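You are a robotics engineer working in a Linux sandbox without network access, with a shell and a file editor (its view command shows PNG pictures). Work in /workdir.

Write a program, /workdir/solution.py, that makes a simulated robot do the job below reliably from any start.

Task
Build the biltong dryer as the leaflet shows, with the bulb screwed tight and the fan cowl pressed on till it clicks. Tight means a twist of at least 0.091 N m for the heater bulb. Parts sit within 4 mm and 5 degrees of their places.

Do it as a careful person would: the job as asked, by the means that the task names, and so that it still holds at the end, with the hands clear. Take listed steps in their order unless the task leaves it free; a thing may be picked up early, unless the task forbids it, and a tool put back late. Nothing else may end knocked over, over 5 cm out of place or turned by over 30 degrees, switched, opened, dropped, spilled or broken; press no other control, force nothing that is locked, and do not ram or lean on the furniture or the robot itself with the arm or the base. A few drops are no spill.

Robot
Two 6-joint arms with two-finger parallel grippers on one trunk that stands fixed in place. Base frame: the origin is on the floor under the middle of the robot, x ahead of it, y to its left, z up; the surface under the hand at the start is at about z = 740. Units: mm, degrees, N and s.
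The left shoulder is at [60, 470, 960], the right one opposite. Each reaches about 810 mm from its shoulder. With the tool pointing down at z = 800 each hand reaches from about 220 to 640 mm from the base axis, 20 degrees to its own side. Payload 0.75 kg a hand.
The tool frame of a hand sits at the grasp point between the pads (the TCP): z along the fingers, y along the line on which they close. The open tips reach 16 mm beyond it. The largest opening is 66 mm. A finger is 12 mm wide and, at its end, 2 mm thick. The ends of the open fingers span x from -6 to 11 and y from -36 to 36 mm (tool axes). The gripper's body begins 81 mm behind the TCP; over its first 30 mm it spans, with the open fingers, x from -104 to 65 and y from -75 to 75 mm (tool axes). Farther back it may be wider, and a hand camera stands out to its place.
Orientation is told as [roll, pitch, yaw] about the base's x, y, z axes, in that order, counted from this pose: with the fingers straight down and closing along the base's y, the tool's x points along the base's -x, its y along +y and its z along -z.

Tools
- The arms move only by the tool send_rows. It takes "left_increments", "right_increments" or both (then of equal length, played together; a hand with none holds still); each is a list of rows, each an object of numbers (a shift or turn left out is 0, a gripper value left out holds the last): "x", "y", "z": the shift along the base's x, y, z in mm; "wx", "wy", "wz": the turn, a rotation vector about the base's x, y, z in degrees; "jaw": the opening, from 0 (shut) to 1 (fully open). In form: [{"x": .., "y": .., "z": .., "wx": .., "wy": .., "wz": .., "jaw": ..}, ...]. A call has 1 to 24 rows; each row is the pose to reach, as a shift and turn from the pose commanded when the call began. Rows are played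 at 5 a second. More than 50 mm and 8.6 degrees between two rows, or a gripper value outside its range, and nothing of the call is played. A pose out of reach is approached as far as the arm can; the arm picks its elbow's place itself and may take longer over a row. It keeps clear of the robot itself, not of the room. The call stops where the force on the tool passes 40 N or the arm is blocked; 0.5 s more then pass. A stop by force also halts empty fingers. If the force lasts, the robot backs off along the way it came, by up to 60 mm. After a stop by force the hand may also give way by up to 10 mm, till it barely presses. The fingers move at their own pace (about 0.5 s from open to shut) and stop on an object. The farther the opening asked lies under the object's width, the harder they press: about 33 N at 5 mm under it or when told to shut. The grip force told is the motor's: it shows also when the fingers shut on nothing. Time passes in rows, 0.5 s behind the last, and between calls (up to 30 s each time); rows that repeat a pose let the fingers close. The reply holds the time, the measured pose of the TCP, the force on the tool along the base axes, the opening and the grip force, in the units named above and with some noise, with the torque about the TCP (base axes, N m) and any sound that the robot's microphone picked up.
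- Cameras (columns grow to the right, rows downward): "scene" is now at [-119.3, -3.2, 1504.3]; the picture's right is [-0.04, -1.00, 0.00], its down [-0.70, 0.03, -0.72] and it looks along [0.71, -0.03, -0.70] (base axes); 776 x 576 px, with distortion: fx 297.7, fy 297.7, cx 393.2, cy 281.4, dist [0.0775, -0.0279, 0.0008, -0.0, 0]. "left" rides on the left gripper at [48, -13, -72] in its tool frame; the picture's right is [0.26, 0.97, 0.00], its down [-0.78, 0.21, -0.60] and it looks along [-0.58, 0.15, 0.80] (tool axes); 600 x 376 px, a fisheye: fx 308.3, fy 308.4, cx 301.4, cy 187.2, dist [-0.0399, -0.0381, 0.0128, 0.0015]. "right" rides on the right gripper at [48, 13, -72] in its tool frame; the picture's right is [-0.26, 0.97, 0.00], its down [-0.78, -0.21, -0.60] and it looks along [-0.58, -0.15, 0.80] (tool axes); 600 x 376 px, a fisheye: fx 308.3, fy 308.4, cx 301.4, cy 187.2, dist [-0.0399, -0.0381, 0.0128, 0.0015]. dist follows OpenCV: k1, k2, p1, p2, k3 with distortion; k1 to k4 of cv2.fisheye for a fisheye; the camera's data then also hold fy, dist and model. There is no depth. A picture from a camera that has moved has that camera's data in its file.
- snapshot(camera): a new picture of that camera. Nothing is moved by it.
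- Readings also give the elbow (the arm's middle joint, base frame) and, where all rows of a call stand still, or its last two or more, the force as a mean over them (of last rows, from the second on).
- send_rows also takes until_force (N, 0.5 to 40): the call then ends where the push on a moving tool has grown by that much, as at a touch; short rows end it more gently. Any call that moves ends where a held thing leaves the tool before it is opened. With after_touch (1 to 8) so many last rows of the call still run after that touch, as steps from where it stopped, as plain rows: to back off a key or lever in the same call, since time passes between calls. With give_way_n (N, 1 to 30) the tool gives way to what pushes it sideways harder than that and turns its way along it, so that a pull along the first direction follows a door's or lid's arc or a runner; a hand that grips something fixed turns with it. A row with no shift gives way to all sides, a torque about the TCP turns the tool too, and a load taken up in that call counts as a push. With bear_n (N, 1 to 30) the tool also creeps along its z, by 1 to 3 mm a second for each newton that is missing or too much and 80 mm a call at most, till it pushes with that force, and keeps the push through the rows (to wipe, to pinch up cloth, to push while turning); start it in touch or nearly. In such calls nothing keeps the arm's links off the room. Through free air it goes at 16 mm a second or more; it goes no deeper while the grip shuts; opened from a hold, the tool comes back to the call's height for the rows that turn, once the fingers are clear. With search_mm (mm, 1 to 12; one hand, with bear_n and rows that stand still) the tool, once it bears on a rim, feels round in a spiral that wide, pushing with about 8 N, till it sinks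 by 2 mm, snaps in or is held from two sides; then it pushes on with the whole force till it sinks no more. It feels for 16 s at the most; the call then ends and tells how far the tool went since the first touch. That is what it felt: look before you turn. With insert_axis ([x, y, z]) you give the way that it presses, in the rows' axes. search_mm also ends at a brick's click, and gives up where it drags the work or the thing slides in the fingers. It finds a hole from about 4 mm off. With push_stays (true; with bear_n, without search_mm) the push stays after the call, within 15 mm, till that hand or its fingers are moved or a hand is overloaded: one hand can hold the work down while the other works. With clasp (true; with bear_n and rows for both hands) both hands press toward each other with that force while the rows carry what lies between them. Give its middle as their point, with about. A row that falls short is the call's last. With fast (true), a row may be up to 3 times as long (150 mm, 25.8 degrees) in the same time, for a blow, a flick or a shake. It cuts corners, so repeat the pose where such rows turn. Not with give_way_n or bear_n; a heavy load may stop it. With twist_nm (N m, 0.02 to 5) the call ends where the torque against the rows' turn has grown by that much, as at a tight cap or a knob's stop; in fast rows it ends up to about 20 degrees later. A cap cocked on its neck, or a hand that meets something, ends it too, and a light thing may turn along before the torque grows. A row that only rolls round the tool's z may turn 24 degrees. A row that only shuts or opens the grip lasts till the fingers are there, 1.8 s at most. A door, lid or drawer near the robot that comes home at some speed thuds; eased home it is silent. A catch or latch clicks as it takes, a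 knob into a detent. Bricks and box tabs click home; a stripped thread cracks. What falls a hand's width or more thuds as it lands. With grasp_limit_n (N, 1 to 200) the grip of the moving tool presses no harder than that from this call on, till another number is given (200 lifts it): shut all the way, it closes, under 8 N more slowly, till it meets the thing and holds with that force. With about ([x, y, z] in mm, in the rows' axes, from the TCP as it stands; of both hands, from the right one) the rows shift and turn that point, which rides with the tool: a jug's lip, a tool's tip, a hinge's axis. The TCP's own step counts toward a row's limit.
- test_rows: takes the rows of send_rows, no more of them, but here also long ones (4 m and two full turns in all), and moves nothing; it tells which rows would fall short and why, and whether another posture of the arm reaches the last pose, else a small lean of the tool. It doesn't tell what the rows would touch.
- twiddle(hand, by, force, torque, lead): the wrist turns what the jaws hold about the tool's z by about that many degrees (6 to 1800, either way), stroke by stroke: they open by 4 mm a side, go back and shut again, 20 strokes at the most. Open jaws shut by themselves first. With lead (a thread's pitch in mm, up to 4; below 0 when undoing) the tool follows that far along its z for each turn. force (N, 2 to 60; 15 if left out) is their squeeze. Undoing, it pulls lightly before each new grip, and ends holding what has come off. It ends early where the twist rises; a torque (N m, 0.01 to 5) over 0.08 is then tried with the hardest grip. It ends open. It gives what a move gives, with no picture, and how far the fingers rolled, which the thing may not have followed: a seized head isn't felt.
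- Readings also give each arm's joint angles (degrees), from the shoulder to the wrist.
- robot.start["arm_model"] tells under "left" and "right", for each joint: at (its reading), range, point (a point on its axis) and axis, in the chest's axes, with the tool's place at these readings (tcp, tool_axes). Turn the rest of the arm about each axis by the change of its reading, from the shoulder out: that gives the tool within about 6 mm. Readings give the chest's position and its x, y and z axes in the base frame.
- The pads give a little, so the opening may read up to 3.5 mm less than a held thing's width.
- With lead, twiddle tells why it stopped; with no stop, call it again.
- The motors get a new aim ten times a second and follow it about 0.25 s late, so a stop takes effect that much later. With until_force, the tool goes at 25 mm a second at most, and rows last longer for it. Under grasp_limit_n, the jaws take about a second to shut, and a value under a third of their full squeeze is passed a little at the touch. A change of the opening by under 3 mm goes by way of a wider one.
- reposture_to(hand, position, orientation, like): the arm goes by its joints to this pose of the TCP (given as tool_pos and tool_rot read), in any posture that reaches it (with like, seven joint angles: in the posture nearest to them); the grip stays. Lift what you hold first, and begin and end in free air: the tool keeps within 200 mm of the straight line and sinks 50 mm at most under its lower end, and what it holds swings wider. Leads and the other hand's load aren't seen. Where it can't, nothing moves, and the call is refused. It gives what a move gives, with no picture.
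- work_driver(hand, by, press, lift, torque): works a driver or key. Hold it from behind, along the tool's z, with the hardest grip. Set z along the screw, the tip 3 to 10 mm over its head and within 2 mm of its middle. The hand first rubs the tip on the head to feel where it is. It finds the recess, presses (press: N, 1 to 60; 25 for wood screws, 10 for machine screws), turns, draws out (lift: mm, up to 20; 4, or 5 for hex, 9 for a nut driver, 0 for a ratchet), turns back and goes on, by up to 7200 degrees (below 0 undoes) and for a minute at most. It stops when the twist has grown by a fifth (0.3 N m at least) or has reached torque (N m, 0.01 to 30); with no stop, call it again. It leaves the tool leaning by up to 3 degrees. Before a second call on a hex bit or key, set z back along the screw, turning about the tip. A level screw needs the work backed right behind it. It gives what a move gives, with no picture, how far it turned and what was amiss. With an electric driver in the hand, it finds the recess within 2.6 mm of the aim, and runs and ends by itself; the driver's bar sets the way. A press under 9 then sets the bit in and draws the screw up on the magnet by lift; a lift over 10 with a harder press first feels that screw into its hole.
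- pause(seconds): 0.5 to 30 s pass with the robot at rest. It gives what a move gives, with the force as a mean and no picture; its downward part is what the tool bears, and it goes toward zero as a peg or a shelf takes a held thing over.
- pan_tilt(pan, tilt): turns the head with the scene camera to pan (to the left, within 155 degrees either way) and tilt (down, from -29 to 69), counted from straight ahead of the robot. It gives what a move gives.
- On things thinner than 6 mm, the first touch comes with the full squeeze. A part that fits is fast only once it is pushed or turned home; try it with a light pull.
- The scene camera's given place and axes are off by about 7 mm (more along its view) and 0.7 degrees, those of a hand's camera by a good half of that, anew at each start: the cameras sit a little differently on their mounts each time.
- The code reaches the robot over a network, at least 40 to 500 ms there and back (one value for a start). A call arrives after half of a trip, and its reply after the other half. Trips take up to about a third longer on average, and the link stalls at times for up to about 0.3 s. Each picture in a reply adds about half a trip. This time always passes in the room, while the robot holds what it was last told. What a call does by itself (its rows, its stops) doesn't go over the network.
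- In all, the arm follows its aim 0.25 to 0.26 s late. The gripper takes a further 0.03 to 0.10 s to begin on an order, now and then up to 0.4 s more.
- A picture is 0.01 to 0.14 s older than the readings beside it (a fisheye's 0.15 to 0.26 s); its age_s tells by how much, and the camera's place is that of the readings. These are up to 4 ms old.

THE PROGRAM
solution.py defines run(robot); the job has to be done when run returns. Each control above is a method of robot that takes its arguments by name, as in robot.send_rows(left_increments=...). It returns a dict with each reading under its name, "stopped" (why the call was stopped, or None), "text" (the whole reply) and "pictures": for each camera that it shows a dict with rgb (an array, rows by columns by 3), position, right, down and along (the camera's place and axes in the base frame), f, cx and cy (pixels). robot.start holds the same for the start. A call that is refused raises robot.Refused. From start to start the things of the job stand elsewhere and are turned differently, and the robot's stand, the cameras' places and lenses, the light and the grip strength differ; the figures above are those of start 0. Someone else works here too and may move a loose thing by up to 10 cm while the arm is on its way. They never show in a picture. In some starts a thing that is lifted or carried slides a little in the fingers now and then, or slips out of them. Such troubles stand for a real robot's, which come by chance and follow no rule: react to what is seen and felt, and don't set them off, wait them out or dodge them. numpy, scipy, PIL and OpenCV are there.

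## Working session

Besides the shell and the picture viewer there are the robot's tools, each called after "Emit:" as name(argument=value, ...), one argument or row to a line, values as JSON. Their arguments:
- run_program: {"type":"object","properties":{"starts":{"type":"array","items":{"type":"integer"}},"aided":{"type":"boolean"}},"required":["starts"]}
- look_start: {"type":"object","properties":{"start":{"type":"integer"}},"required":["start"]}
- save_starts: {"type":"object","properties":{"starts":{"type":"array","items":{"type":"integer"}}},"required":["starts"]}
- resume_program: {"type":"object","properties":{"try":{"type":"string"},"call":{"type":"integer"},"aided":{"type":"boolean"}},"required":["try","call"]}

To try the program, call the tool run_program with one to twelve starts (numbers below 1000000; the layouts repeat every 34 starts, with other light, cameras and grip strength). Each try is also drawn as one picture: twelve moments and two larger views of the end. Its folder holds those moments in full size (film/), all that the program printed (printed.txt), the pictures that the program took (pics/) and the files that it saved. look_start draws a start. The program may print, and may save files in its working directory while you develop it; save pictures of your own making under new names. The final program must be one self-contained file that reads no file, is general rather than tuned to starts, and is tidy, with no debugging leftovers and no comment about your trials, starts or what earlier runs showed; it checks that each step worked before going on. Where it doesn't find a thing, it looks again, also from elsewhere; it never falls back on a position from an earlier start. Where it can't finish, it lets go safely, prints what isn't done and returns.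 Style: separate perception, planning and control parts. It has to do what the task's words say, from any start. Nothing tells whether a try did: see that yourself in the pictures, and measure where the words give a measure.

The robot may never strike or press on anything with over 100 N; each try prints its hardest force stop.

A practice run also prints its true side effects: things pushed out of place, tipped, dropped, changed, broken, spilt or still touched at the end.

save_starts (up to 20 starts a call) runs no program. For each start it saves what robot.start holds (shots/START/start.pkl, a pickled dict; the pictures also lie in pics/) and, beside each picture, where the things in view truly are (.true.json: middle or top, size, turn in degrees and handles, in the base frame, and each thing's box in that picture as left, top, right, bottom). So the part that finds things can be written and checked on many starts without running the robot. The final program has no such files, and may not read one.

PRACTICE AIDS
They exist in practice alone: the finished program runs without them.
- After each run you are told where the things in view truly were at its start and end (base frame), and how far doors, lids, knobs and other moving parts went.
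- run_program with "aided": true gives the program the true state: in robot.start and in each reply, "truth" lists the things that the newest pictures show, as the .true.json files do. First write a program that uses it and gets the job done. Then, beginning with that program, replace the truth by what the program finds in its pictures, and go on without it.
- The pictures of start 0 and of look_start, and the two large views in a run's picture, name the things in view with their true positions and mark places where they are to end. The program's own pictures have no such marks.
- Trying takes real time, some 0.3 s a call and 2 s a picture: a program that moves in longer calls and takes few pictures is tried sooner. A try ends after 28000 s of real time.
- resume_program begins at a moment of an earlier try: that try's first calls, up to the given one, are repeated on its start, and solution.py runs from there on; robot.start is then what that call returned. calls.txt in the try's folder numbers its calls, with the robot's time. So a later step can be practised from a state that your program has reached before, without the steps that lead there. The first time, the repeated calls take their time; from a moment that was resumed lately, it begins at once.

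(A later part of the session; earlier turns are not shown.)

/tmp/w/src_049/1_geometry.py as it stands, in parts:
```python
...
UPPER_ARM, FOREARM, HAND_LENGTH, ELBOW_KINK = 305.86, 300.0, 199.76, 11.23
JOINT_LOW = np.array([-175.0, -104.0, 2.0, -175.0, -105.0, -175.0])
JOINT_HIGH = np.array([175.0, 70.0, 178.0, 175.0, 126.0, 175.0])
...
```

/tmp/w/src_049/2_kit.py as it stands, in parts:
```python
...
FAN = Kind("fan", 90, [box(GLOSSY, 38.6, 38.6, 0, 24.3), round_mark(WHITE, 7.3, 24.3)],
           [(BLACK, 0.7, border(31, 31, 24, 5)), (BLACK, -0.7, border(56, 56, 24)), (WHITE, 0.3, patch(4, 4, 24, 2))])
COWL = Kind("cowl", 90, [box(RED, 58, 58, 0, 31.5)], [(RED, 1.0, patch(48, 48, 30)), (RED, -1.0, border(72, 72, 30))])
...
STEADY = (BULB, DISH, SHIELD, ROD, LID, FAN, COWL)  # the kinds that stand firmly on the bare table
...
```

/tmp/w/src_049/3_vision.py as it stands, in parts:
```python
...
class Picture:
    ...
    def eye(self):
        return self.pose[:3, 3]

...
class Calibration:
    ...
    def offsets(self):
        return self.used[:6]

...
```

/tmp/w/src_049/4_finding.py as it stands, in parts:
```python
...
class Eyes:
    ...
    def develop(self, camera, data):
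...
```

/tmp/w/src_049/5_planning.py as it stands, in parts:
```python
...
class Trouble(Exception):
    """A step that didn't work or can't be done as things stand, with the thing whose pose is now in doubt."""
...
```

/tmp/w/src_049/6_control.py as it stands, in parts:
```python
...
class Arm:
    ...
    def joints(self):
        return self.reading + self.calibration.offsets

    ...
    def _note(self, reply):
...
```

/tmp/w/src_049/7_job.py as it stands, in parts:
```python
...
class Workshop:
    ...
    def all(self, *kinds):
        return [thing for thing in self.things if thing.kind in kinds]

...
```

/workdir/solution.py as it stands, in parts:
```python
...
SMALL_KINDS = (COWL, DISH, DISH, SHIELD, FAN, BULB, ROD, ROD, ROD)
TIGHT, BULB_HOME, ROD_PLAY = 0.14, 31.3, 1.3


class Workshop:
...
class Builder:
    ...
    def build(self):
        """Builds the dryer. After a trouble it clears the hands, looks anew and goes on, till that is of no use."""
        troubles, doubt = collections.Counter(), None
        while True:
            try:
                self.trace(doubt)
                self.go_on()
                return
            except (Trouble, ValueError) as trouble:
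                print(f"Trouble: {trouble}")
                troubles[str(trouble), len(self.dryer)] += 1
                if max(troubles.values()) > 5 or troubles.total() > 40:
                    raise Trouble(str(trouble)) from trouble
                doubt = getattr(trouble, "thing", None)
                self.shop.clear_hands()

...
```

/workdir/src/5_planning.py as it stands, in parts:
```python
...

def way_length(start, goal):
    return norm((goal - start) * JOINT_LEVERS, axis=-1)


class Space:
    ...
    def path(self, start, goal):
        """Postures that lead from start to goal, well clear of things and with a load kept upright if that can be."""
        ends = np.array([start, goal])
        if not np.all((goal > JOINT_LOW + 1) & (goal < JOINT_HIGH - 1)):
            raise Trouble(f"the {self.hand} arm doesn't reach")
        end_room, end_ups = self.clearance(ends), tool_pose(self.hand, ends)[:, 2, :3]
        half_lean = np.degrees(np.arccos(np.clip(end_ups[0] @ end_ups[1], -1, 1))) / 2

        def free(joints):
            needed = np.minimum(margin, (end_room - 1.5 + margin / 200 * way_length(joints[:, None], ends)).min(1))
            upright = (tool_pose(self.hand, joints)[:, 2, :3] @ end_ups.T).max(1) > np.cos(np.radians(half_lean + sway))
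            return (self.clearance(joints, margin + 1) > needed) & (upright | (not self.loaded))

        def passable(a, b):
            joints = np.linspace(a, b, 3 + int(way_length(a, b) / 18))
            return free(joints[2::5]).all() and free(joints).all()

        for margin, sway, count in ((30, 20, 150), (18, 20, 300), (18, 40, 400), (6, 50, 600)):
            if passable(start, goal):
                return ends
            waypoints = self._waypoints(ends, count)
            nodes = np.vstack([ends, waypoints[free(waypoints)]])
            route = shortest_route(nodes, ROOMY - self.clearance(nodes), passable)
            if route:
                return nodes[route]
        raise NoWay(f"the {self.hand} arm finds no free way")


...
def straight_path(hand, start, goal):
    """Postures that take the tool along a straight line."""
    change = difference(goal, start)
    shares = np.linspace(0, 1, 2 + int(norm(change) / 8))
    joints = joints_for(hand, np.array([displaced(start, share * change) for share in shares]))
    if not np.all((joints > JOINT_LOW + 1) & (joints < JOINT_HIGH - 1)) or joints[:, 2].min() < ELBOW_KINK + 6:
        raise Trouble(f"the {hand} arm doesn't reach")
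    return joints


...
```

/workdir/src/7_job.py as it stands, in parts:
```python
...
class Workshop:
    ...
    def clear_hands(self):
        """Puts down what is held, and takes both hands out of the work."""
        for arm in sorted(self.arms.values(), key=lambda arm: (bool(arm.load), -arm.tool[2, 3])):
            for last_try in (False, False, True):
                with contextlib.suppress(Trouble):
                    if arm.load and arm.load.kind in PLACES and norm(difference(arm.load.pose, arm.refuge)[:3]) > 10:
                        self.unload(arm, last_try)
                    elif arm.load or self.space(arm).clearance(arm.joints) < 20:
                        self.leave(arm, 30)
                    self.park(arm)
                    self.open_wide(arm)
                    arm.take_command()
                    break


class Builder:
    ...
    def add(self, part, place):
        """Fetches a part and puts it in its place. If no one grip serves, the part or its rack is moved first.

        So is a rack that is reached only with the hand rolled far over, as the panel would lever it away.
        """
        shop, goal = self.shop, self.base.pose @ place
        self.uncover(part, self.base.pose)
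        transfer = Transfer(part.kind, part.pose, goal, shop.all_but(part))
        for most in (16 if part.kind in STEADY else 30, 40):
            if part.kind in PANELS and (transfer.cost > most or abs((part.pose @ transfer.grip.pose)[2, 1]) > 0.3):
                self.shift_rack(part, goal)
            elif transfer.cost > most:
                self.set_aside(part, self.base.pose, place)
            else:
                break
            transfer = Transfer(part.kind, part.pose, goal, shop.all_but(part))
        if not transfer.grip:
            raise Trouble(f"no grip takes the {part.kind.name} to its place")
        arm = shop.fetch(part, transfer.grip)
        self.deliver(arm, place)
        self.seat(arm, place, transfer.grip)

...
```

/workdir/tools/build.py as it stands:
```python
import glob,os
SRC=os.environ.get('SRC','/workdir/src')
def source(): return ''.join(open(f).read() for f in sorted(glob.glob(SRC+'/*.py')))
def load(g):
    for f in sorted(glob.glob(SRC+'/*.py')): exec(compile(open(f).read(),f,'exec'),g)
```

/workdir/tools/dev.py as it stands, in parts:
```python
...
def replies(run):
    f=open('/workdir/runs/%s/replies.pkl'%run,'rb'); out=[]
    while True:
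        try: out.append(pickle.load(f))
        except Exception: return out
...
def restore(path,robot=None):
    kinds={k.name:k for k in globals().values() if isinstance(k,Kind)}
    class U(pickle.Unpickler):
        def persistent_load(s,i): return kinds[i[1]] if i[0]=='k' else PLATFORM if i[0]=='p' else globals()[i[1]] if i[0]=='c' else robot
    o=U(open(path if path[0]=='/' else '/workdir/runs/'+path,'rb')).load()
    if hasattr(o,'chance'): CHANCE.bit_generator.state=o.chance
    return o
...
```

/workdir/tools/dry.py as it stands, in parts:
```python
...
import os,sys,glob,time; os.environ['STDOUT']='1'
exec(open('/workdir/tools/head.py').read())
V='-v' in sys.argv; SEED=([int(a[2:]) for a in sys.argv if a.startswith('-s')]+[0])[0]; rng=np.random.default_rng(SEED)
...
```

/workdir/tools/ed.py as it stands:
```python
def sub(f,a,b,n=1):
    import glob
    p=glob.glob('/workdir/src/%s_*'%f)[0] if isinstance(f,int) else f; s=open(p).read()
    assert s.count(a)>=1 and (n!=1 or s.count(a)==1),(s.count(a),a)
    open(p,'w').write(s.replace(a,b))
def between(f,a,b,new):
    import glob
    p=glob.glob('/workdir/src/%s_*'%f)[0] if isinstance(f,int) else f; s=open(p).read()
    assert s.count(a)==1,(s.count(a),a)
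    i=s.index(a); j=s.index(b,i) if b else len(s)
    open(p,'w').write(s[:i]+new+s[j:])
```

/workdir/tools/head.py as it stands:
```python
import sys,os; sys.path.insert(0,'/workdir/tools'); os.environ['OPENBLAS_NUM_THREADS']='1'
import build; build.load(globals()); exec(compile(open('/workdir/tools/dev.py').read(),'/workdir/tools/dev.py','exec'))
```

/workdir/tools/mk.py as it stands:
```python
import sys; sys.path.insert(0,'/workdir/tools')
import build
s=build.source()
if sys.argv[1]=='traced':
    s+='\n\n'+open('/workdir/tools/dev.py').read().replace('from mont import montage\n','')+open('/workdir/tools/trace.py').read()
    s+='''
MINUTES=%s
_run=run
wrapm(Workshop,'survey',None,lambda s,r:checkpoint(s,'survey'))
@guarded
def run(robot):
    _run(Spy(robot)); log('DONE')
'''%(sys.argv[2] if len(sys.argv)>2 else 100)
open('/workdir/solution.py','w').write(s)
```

View /workdir/view/a.png

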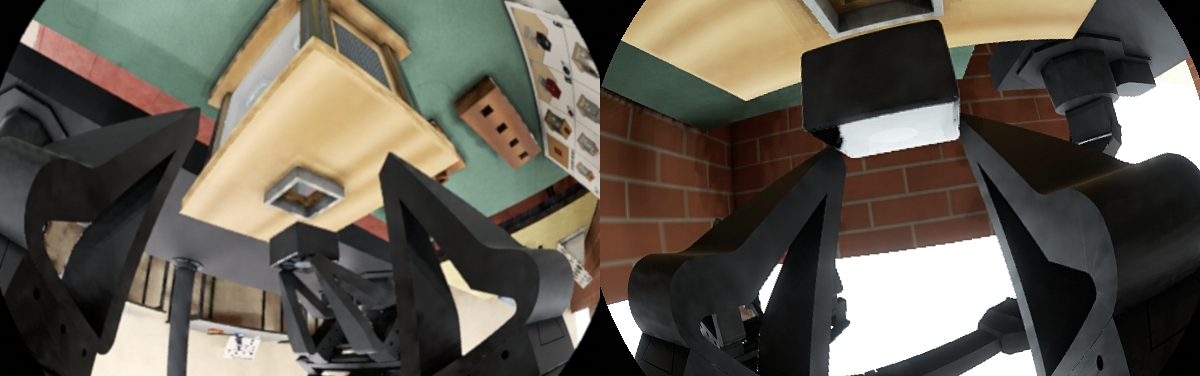

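```bash
cd /workdir; cat tools/replay.py; sed -n '/def outline/,/^    def /p' src/1_geometry.py | head -20; sed -n '/^class Eyes/,$p' src/4_finding.py; sed -n '/^def joints_for/,/^def /p' src/1_geometry.py; ls runs/049_start209/ck*; sed -n '/^class Calibration/,$p' src/3_vision.py
```

```text
class Replay:
    class Refused(Exception): pass
    def __init__(s,run,skip=0):
        s.R=replies(run); s.start=s.R[0][2]; s.i=skip
    n=property(lambda s:s.i)
    def __getattr__(s,name):
        def call(**k):
            s.i+=1; n,_,r=s.R[s.i]; assert n==name,(s.i,n,name); return r
        return call
def seq(run):
    """pictures with the last readings before them"""
    out=[]; last=None
    for n,k,r in replies(run):
        if n=='snapshot': out.append((k['camera'],r['pictures'][k['camera']],last))
        else: last=r
    return out
    def outline(self, eye):
        """The edges that bound the solid as seen from the eye."""
        facing = (self.planes[:, :3] @ eye + self.planes[:, 3] > 0)[self.edge_faces]
        return self.edges[facing[:, 0] != facing[:, 1]]

    def depth(self, eye, rays):
class Eyes:
    """Takes pictures and gives each the pose that its camera truly had."""

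    def __init__(self, robot, arms):
        self.robot, self.arms = robot, arms
        self.head_error = np.eye(4)
        self.gains = {}
        self.biases = {hand: [] for hand in HANDS}

    def take(self, camera):
        return self.develop(camera, self.robot.snapshot(camera=camera)["pictures"][camera])

    def develop(self, camera, data):
        screens = [piece for hand, arm in self.arms.items() if hand != camera for piece in arm.pieces()]
        if camera == "scene":
            picture = Picture(data, camera_pose(data) @ self.head_error, screens)
        else:
            arm = self.arms[camera]
            tool = camera_pose(data) @ inv(arm.calibration.given_mount)
            self.biases[camera].append(tool_pose(camera, arm.reading)[:3, 3] - tool[:3, 3])
            arm.reading = joints_for(camera, move(*np.median(self.biases[camera], 0)) @ tool)
            picture = Picture(data, arm.calibration.camera(arm.reading), screens, arm.pieces()[:2], arm.reading)
        picture.balance(self.gains.get(camera))
        self.gains.setdefault(camera, picture.gain)
        return picture
def joints_for(hand, pose):
    """Elbow-up joint angles for a tool pose or a stack of them; NaN where out of reach."""
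    wrist = pose[..., :3, 3] - pose[..., :3, 2] * HAND_LENGTH - SHOULDER[hand]
    cosine = (np.sum(wrist ** 2, -1) - UPPER_ARM ** 2 - FOREARM ** 2) / (2 * UPPER_ARM * FOREARM)
    bend = np.arccos(np.where(np.abs(cosine) <= 1, cosine, np.nan))
    pitch = np.arctan2(norm(wrist[..., :2], axis=-1), wrist[..., 2])
    pitch = pitch - np.arctan2(FOREARM * np.sin(bend), UPPER_ARM + FOREARM * cosine)
    waist, pitch, bend = bearing(wrist), np.degrees(pitch), np.degrees(bend)
    rest = turn(Y, -pitch - bend) @ turn(Z, -waist) @ pose
    roll = np.degrees(np.arctan2(rest[..., 1, 2], rest[..., 0, 2]))
    nod = np.degrees(np.arccos(np.clip(rest[..., 2, 2], -1, 1)))
    spin = np.degrees(np.arctan2(rest[..., 2, 1], -rest[..., 2, 0]))
    sign = -SIDE[hand]
    return np.stack([sign * waist, pitch - ELBOW_KINK, bend + ELBOW_KINK, sign * roll, nod, sign * spin], -1)


def screws(pose):
runs/049_start209/ck113.pkl
runs/049_start209/ck138.pkl
runs/049_start209/ck224.pkl
runs/049_start209/ck265.pkl
runs/049_start209/ck295.pkl
runs/049_start209/ck317.pkl
runs/049_start209/ck345.pkl
runs/049_start209/ck37.pkl
runs/049_start209/ck389.pkl
runs/049_start209/ck425.pkl
runs/049_start209/ck463.pkl
runs/049_start209/ck493.pkl
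runs/049_start209/ck525.pkl
runs/049_start209/ck555.pkl
runs/049_start209/ck586.pkl
runs/049_start209/ck617.pkl
runs/049_start209/ck647.pkl
runs/049_start209/ck696.pkl
runs/049_start209/ck744.pkl
class Calibration:
    """An arm's joint offsets and the true mount of its camera. It serves fit as a freedom."""

    def __init__(self, hand):
        self.hand = hand
        self.given_mount = (move(48.45, -12.87 * SIDE[hand], -72.37 + 0.33 * SIDE[hand])
                            @ turn(Z, 165.16 * SIDE[hand]) @ turn(Y, 36.64) @ turn(Z, -90))
        self.mount = self.given_mount
        self.members, self.rough_poses = [], []
        self.spread = np.array([3.0] * 6 + [0.3] * 3 + [0.25] * 3)
        self.used = np.zeros(12)
        self.covariance = np.diag(self.spread ** 2)

    @property
    def offsets(self):
        return self.used[:6]

    def true_tool(self, reading):
        return tool_pose(self.hand, reading + self.offsets)

    def camera(self, reading):
        return self.true_tool(reading) @ self.mount

    def screws(self, picture):
        return np.c_[joint_screws(self.hand, picture.reading + self.offsets), screws(self.true_tool(picture.reading))]

    def shift(self, step):
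        tools = [self.true_tool(picture.reading) for picture in self.members]
        self.used = self.used + step
        self.mount = from_twist(step[6:]) @ self.mount
        for picture, old in zip(self.members, tools):
            picture.pose = self.true_tool(picture.reading) @ from_twist(step[6:]) @ inv(old) @ picture.pose

    def learn(self, picture):
        """Takes in a picture whose pose is roughly known, and sets the offsets that best explain all such poses."""
        self.members.append(picture)
        self.rough_poses.append(picture.pose)

        def misses(offsets):
            self.used[:6] = offsets
            return np.r_[offsets / self.spread[:6], np.ravel([
                difference(pose, self.camera(member.reading)) / (4, 4, 4, 0.8, 0.8, 0.8)
                for member, pose in zip(self.members, self.rough_poses)])]

        self.used[:6] = least_squares(misses, self.offsets + 0.01, loss="soft_l1", f_scale=2).x
        for member in self.members:
            member.pose = self.camera(member.reading)
```

```bash
cd /workdir; cat > /tmp/w/t1/rp.py <<'EOF'
import os; os.environ['STDOUT']='1'
exec(open('/workdir/tools/head.py').read())
R=replies('049_start209'); print(len(R))
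class N:
    n=0
b=restore('049_start209/ck744.pkl',N())
a=b.shop.arms['right']; print(a.calibration.offsets.round(1))
for i in (755,760,763,767,768,770):
    r=R[i][2]; a._note(dict(r,stopped=None)); print(i,r['right_joint angles'],a.reading.round(1))
for i in (759,762,772):
    p=b.shop.eyes.develop('right',R[i][2]['pictures']['right']); print(i,a.reading.round(1),p.eye.round())
print(np.median(b.shop.eyes.biases['right'],0))
EOF
python /tmp/w/t1/rp.py 2>&1 | tail -14
```

```text
773
[-0.7 -0.2  0.   3.3 -0.  -1.6]
755 [54.0, 50.9, 0.0, 34.9, 37.4, 59.1, -53.2] [ 54.   50.8  35.   37.5  59.  -53.3]
760 [52.1, 54.2, 0.0, 31.1, 46.3, 62.4, -52.5] [ 52.1  54.1  31.2  46.4  62.3 -52.5]
763 [52.1, 53.3, 0.0, 34.9, 47.7, 60.1, -55.3] [ 52.   53.4  34.7  47.7  60.2 -55.2]
767 [52.1, 53.4, 0.0, 34.7, 47.8, 60.2, -55.4] [ 52.1  53.3  35.   47.9  60.  -55.5]
768 [55.3, 57.8, 0.0, 16.3, 29.3, 69.4, -45.2] [ 55.3  57.6  16.8  29.3  69.1 -45.2]
770 [55.3, 57.9, 0.0, 15.0, 29.2, 69.9, -44.9] [ 55.3  57.6  15.5  29.3  69.7 -45. ]
759 [ 54.   50.9  34.8  37.4  59.3 -53.1] [ 376.   57. 1009.]
762 [ 52.1  54.3  30.8  46.3  62.6 -52.2] [ 379.   59. 1006.]
772 [55.3  nan  nan  nan  nan  nan] [nan nan nan]
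[ 0.64  0.58 -0.08]
```

```bash
cd /workdir; cat > /tmp/w/t1/e.py <<'EOF'
exec(open('/workdir/tools/ed.py').read())
sub(1,'a stack of them; NaN where out of reach."""','a stack of them; NaN where more than a few mm out of reach."""')
sub(1,'np.arccos(np.where(np.abs(cosine) <= 1, cosine, np.nan))','np.arccos(np.where(np.abs(cosine) < 1.02, np.clip(cosine, -1, 1), np.nan))')
sub(5,'def way_length(start, goal):','''def check_reach(hand, joints):
    """Raises a trouble unless all postures are inside the joints' ranges, with the elbow still bent."""
    if not np.all((joints > JOINT_LOW + 1) & (joints < JOINT_HIGH - 1)) or joints[..., 2].min() < ELBOW_KINK + 6:
        raise Trouble(f"the {hand} arm doesn't reach")


def way_length(start, goal):''')
sub(5,'''        ends = np.array([start, goal])
        if not np.all((goal > JOINT_LOW + 1) & (goal < JOINT_HIGH - 1)):
            raise Trouble(f"the {self.hand} arm doesn't reach")
''','''        check_reach(self.hand, goal)
        ends = np.array([start, goal])
''')
sub(5,'''    if not np.all((joints > JOINT_LOW + 1) & (joints < JOINT_HIGH - 1)) or joints[:, 2].min() < ELBOW_KINK + 6:
        raise Trouble(f"the {hand} arm doesn't reach")
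    return joints''','''    check_reach(hand, joints)
    return joints''')
sub(7,'for most in (16 if part.kind in STEADY else 30, 40):','for most in (9 if part.kind in (FAN, COWL) else 16 if part.kind in STEADY else 30, 40):')
sub(7,'''            for last_try in (False, False, True):
                with contextlib.suppress(Trouble):''','''            for last_try in (False, False, True):
                with contextlib.suppress(Trouble, ValueError):''')
EOF
python /tmp/w/t1/e.py; python /tmp/w/t1/rp.py 2>&1 | tail -2; grep -n "isnan\|isfinite(joints\|nan_to_num" src/*.py | cut -c1-170; python tools/dry.py 049_start209/ck744.pkl 5 21 > /tmp/w/t1/o0 2>&1 & python tools/dry.py 11 12 28 > /tmp/w/t1/o1 2>&1; wait; cat /tmp/w/t1/o0 /tmp/w/t1/o1
```

```text
772 [ 55.3  59.8  11.2  29.   71.7 -43.8] [ 374.   61. 1037.]
[ 0.64  0.58 -0.08]
src/5_planning.py:302:    costs = strain(joints).mean(0) + np.nan_to_num(np.maximum(0, 90 - joints[0, :, 2]) / 25) ** 2
src/5_planning.py:510:        costs[(Space(hand, obstacles, 45).clearance(np.nan_to_num(joints[1])) < 20) | np.isnan(costs)] = np.inf
src/5_planning.py:530:        costs[Space(hand, obstacles, 30).clearance(np.nan_to_num(joints), 12, TABLE_Z - 12).min(0) < 2] = np.inf
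src/5_planning.py:634:        costs = taking + np.nan_to_num(strains, posinf=0).mean(0) + 20 * (counts < len(route)) - counts
src/5_planning.py:685:        room = space.palm_clearance(np.nan_to_num(joints)).min(1)
src/5_planning.py:694:        costs -= space.clearance(np.nan_to_num(joints_for(space.hand, goal @ self.ways @ inv(hold))), 25).min(1) / 4
src/5_planning.py:711:    room = space.clearance(np.nan_to_num(joints_for(space.hand, move(z=heights) @ tool)), 10)
049_start209/ck744.pkl 3s fan>0 fanL4 cowlL3
5 35s rod>1 @369,173,-4 bulbR5 dishL8 dishR9 shieR5 postR9 postR3 postR6 postL17 meshL0r0 meshL1r0 paneL0r0 paneL1r0 rodL0 rodL3 rodR10 lidL0 fan>0 fanL4 cowlL1
21 43s dish>0 dish>1 @369,101,0 post>1 post>0 bulbR8 dishL4 dishL5 shieR3 rod>5 postL1 postL0 postR4 postR1 meshL0r0 meshL2r0 paneL1r0 paneL3r0 rodL1 rodR3 rodR5 lidL0 fanR6 cowlL4
11 32s cowl>0 dish>0 @331,152,104 bulbL1 dishL4 dishR8 shieR3 rakel143 rakel149 rakel155 postR4 postR2 postR1 postL5 meshL1r0 meshL4r0 paneL3r7 paneL6r14 rodL5 rodL10 rodR12 lidL0 fan>0 fanL4 cowlL1
12 37s lid>0 cowl>0 dish>1 @362,93,81 post>0 bulbR8 dishL5 dishR7 shieR2 raker131 raker140 postR5 postL2 postR0 postR1 meshL1r0 meshL5r0 paneL2r7 paneL2r0 rodL9 rodR15 rod>12 rodR4 lidL0 fanR5 cowlL1
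28 29s cowl>1 @367,89,-2 bulbR2 dishR7 dishR9 shieR2 postR5 postR2 postR1 postR2 meshL4r7 meshL4r7 paneL7r14 holder[-29.  16.] paneL6r21 rodR4 rodR6 rodR10 lidL0 fanR6 cowlL1
```

```bash
cd /workdir; cat > /tmp/w/t1/e.py <<'EOF'
exec(open('/workdir/tools/ed.py').read())
sub(7,'TIGHT, BULB_HOME, ROD_PLAY = 0.14, 31.3, 1.3\n','TIGHT, BULB_HOME, ROD_PLAY = 0.14, 31.3, 1.3\nSETBACKS = (Trouble, ValueError, IndexError)  # the last two arise where a fit or a plan comes out empty\n')
sub(7,'contextlib.suppress(Trouble, ValueError)','contextlib.suppress(*SETBACKS)')
sub(7,'except (Trouble, ValueError) as trouble','except SETBACKS as trouble')
EOF
python /tmp/w/t1/e.py; python tools/dry.py 049_start209/ck744.pkl; python tools/mk.py final; awk 'length($0)>120' solution.py; python -c "
import importlib.util as u; s=u.spec_from_file_location('s','solution.py'); m=u.module_from_spec(s); s.loader.exec_module(m)
import ast,builtins
t=ast.parse(open('solution.py').read())
st={n.id for n in ast.walk(t) if isinstance(n,ast.Name) and isinstance(n.ctx,ast.Store)}|{n.arg for n in ast.walk(t) if isinstance(n,ast.arg)}|{n.name for n in ast.walk(t) if isinstance(n,(ast.FunctionDef,ast.ExceptHandler))}
print('undefined:',{n.id for n in ast.walk(t) if isinstance(n,ast.Name)}-st-set(dir(m))-set(dir(builtins)))"; tail -14 solution.py; grep -n "print(\|open(\|pickle\|imwrite" solution.py; sed -n '/^class Builder/,/def loose/p' solution.py; grep -n "class Spy" -A22 tools/dev.py | cut -c1-160; rm -rf /tmp/w/src_050; cp -r src /tmp/w/src_050
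```

```text
049_start209/ck744.pkl 3s fan>0 fanL4 cowlL3
undefined: set()
        return missing + [step for step, done in steps.items() if not done]


def run(robot):
    shop, builder = Workshop(robot), None
    try:
        shop.wake()
        shop.survey()
        builder = Builder(shop)
        builder.build()
        print("The dryer is built.")
    except (Trouble, robot.Refused) as trouble:
        print(f"Stopped, as {trouble}. Not done:", ", ".join(builder.undone()) if builder else "the whole build")
    shop.clear_hands()
2676:                print(f"Trouble: {trouble}")
2696:        print("The dryer is built.")
2698:        print(f"Stopped, as {trouble}. Not done:", ", ".join(builder.undone()) if builder else "the whole build")
class Builder:
    """Goes through the leaflet's steps."""

    def __init__(self, shop):
        if shop.lacks(BASE):
            raise Trouble("the base is nowhere to be seen")
        self.shop, self.dryer = shop, shop.all(BASE)
        self.base, = self.dryer
        self.homes = {holder: holder.middle for holder in shop.all(STAND, RACK)}
        self.lookouts, self.shifts, self.stalls = [], collections.Counter(), 0
        self.base_is_set = self.bulb_is_tight = False

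    @property
    def cowl_has_clicked(self):
        return any(arm.heard_click for arm in self.shop.arms.values())

    def loose(self, *kinds):
13:class Spy:
14-    def __init__(s,robot,n=0):
15-        s.r=robot; s.n=n; s.start=robot.start; s.Refused=robot.Refused; s.shop=None; s.truth=robot.start.get('truth'); s.f=open('replies.pkl','wb'); pickle.d
16-    def __getattr__(s,name):
17-        def call(**kw):
18-            cpu=time.process_time()-s.cpu; t=time.time()
19-            if t>T0+60*MINUTES: raise TimeoutError('dev limit')
20-            try: rep=getattr(s.r,name)(**kw)
21-            except s.Refused as e:
22-                s.n+=1; log('#%d'%s.n,name,'REFUSED',e); raise
23-            s.n+=1; s.last=rep
24-            if rep.get('truth'): s.truth=rep['truth']
25-            pickle.dump((name,kw,dict(rep)),s.f); s.f.flush()
26-            h=kw.get('hand') or next((k[:-11] for k in kw if k.endswith('_increments')),None)
27-            o={k:v for k,v in kw.items() if not k.endswith('_increments') and k not in('hand','position','orientation')}
28-            if h: log('#%d'%s.n,name[:4],h[0],len(kw.get(h+'_increments',[])),'cpu%.1f'%cpu,'t%.1f'%rep['clock'],rep[h+'_tool_pos'],'F',rep[h+'_ft_force'],'g
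29-            else: log('#%d'%s.n,name,'cpu%.1f'%cpu,o)
30-            s.cpu=time.process_time(); return rep
31-        return call
32-def replies(run):
33-    f=open('/workdir/runs/%s/replies.pkl'%run,'rb'); out=[]
34-    while True:
35-        try: out.append(pickle.load(f))
```

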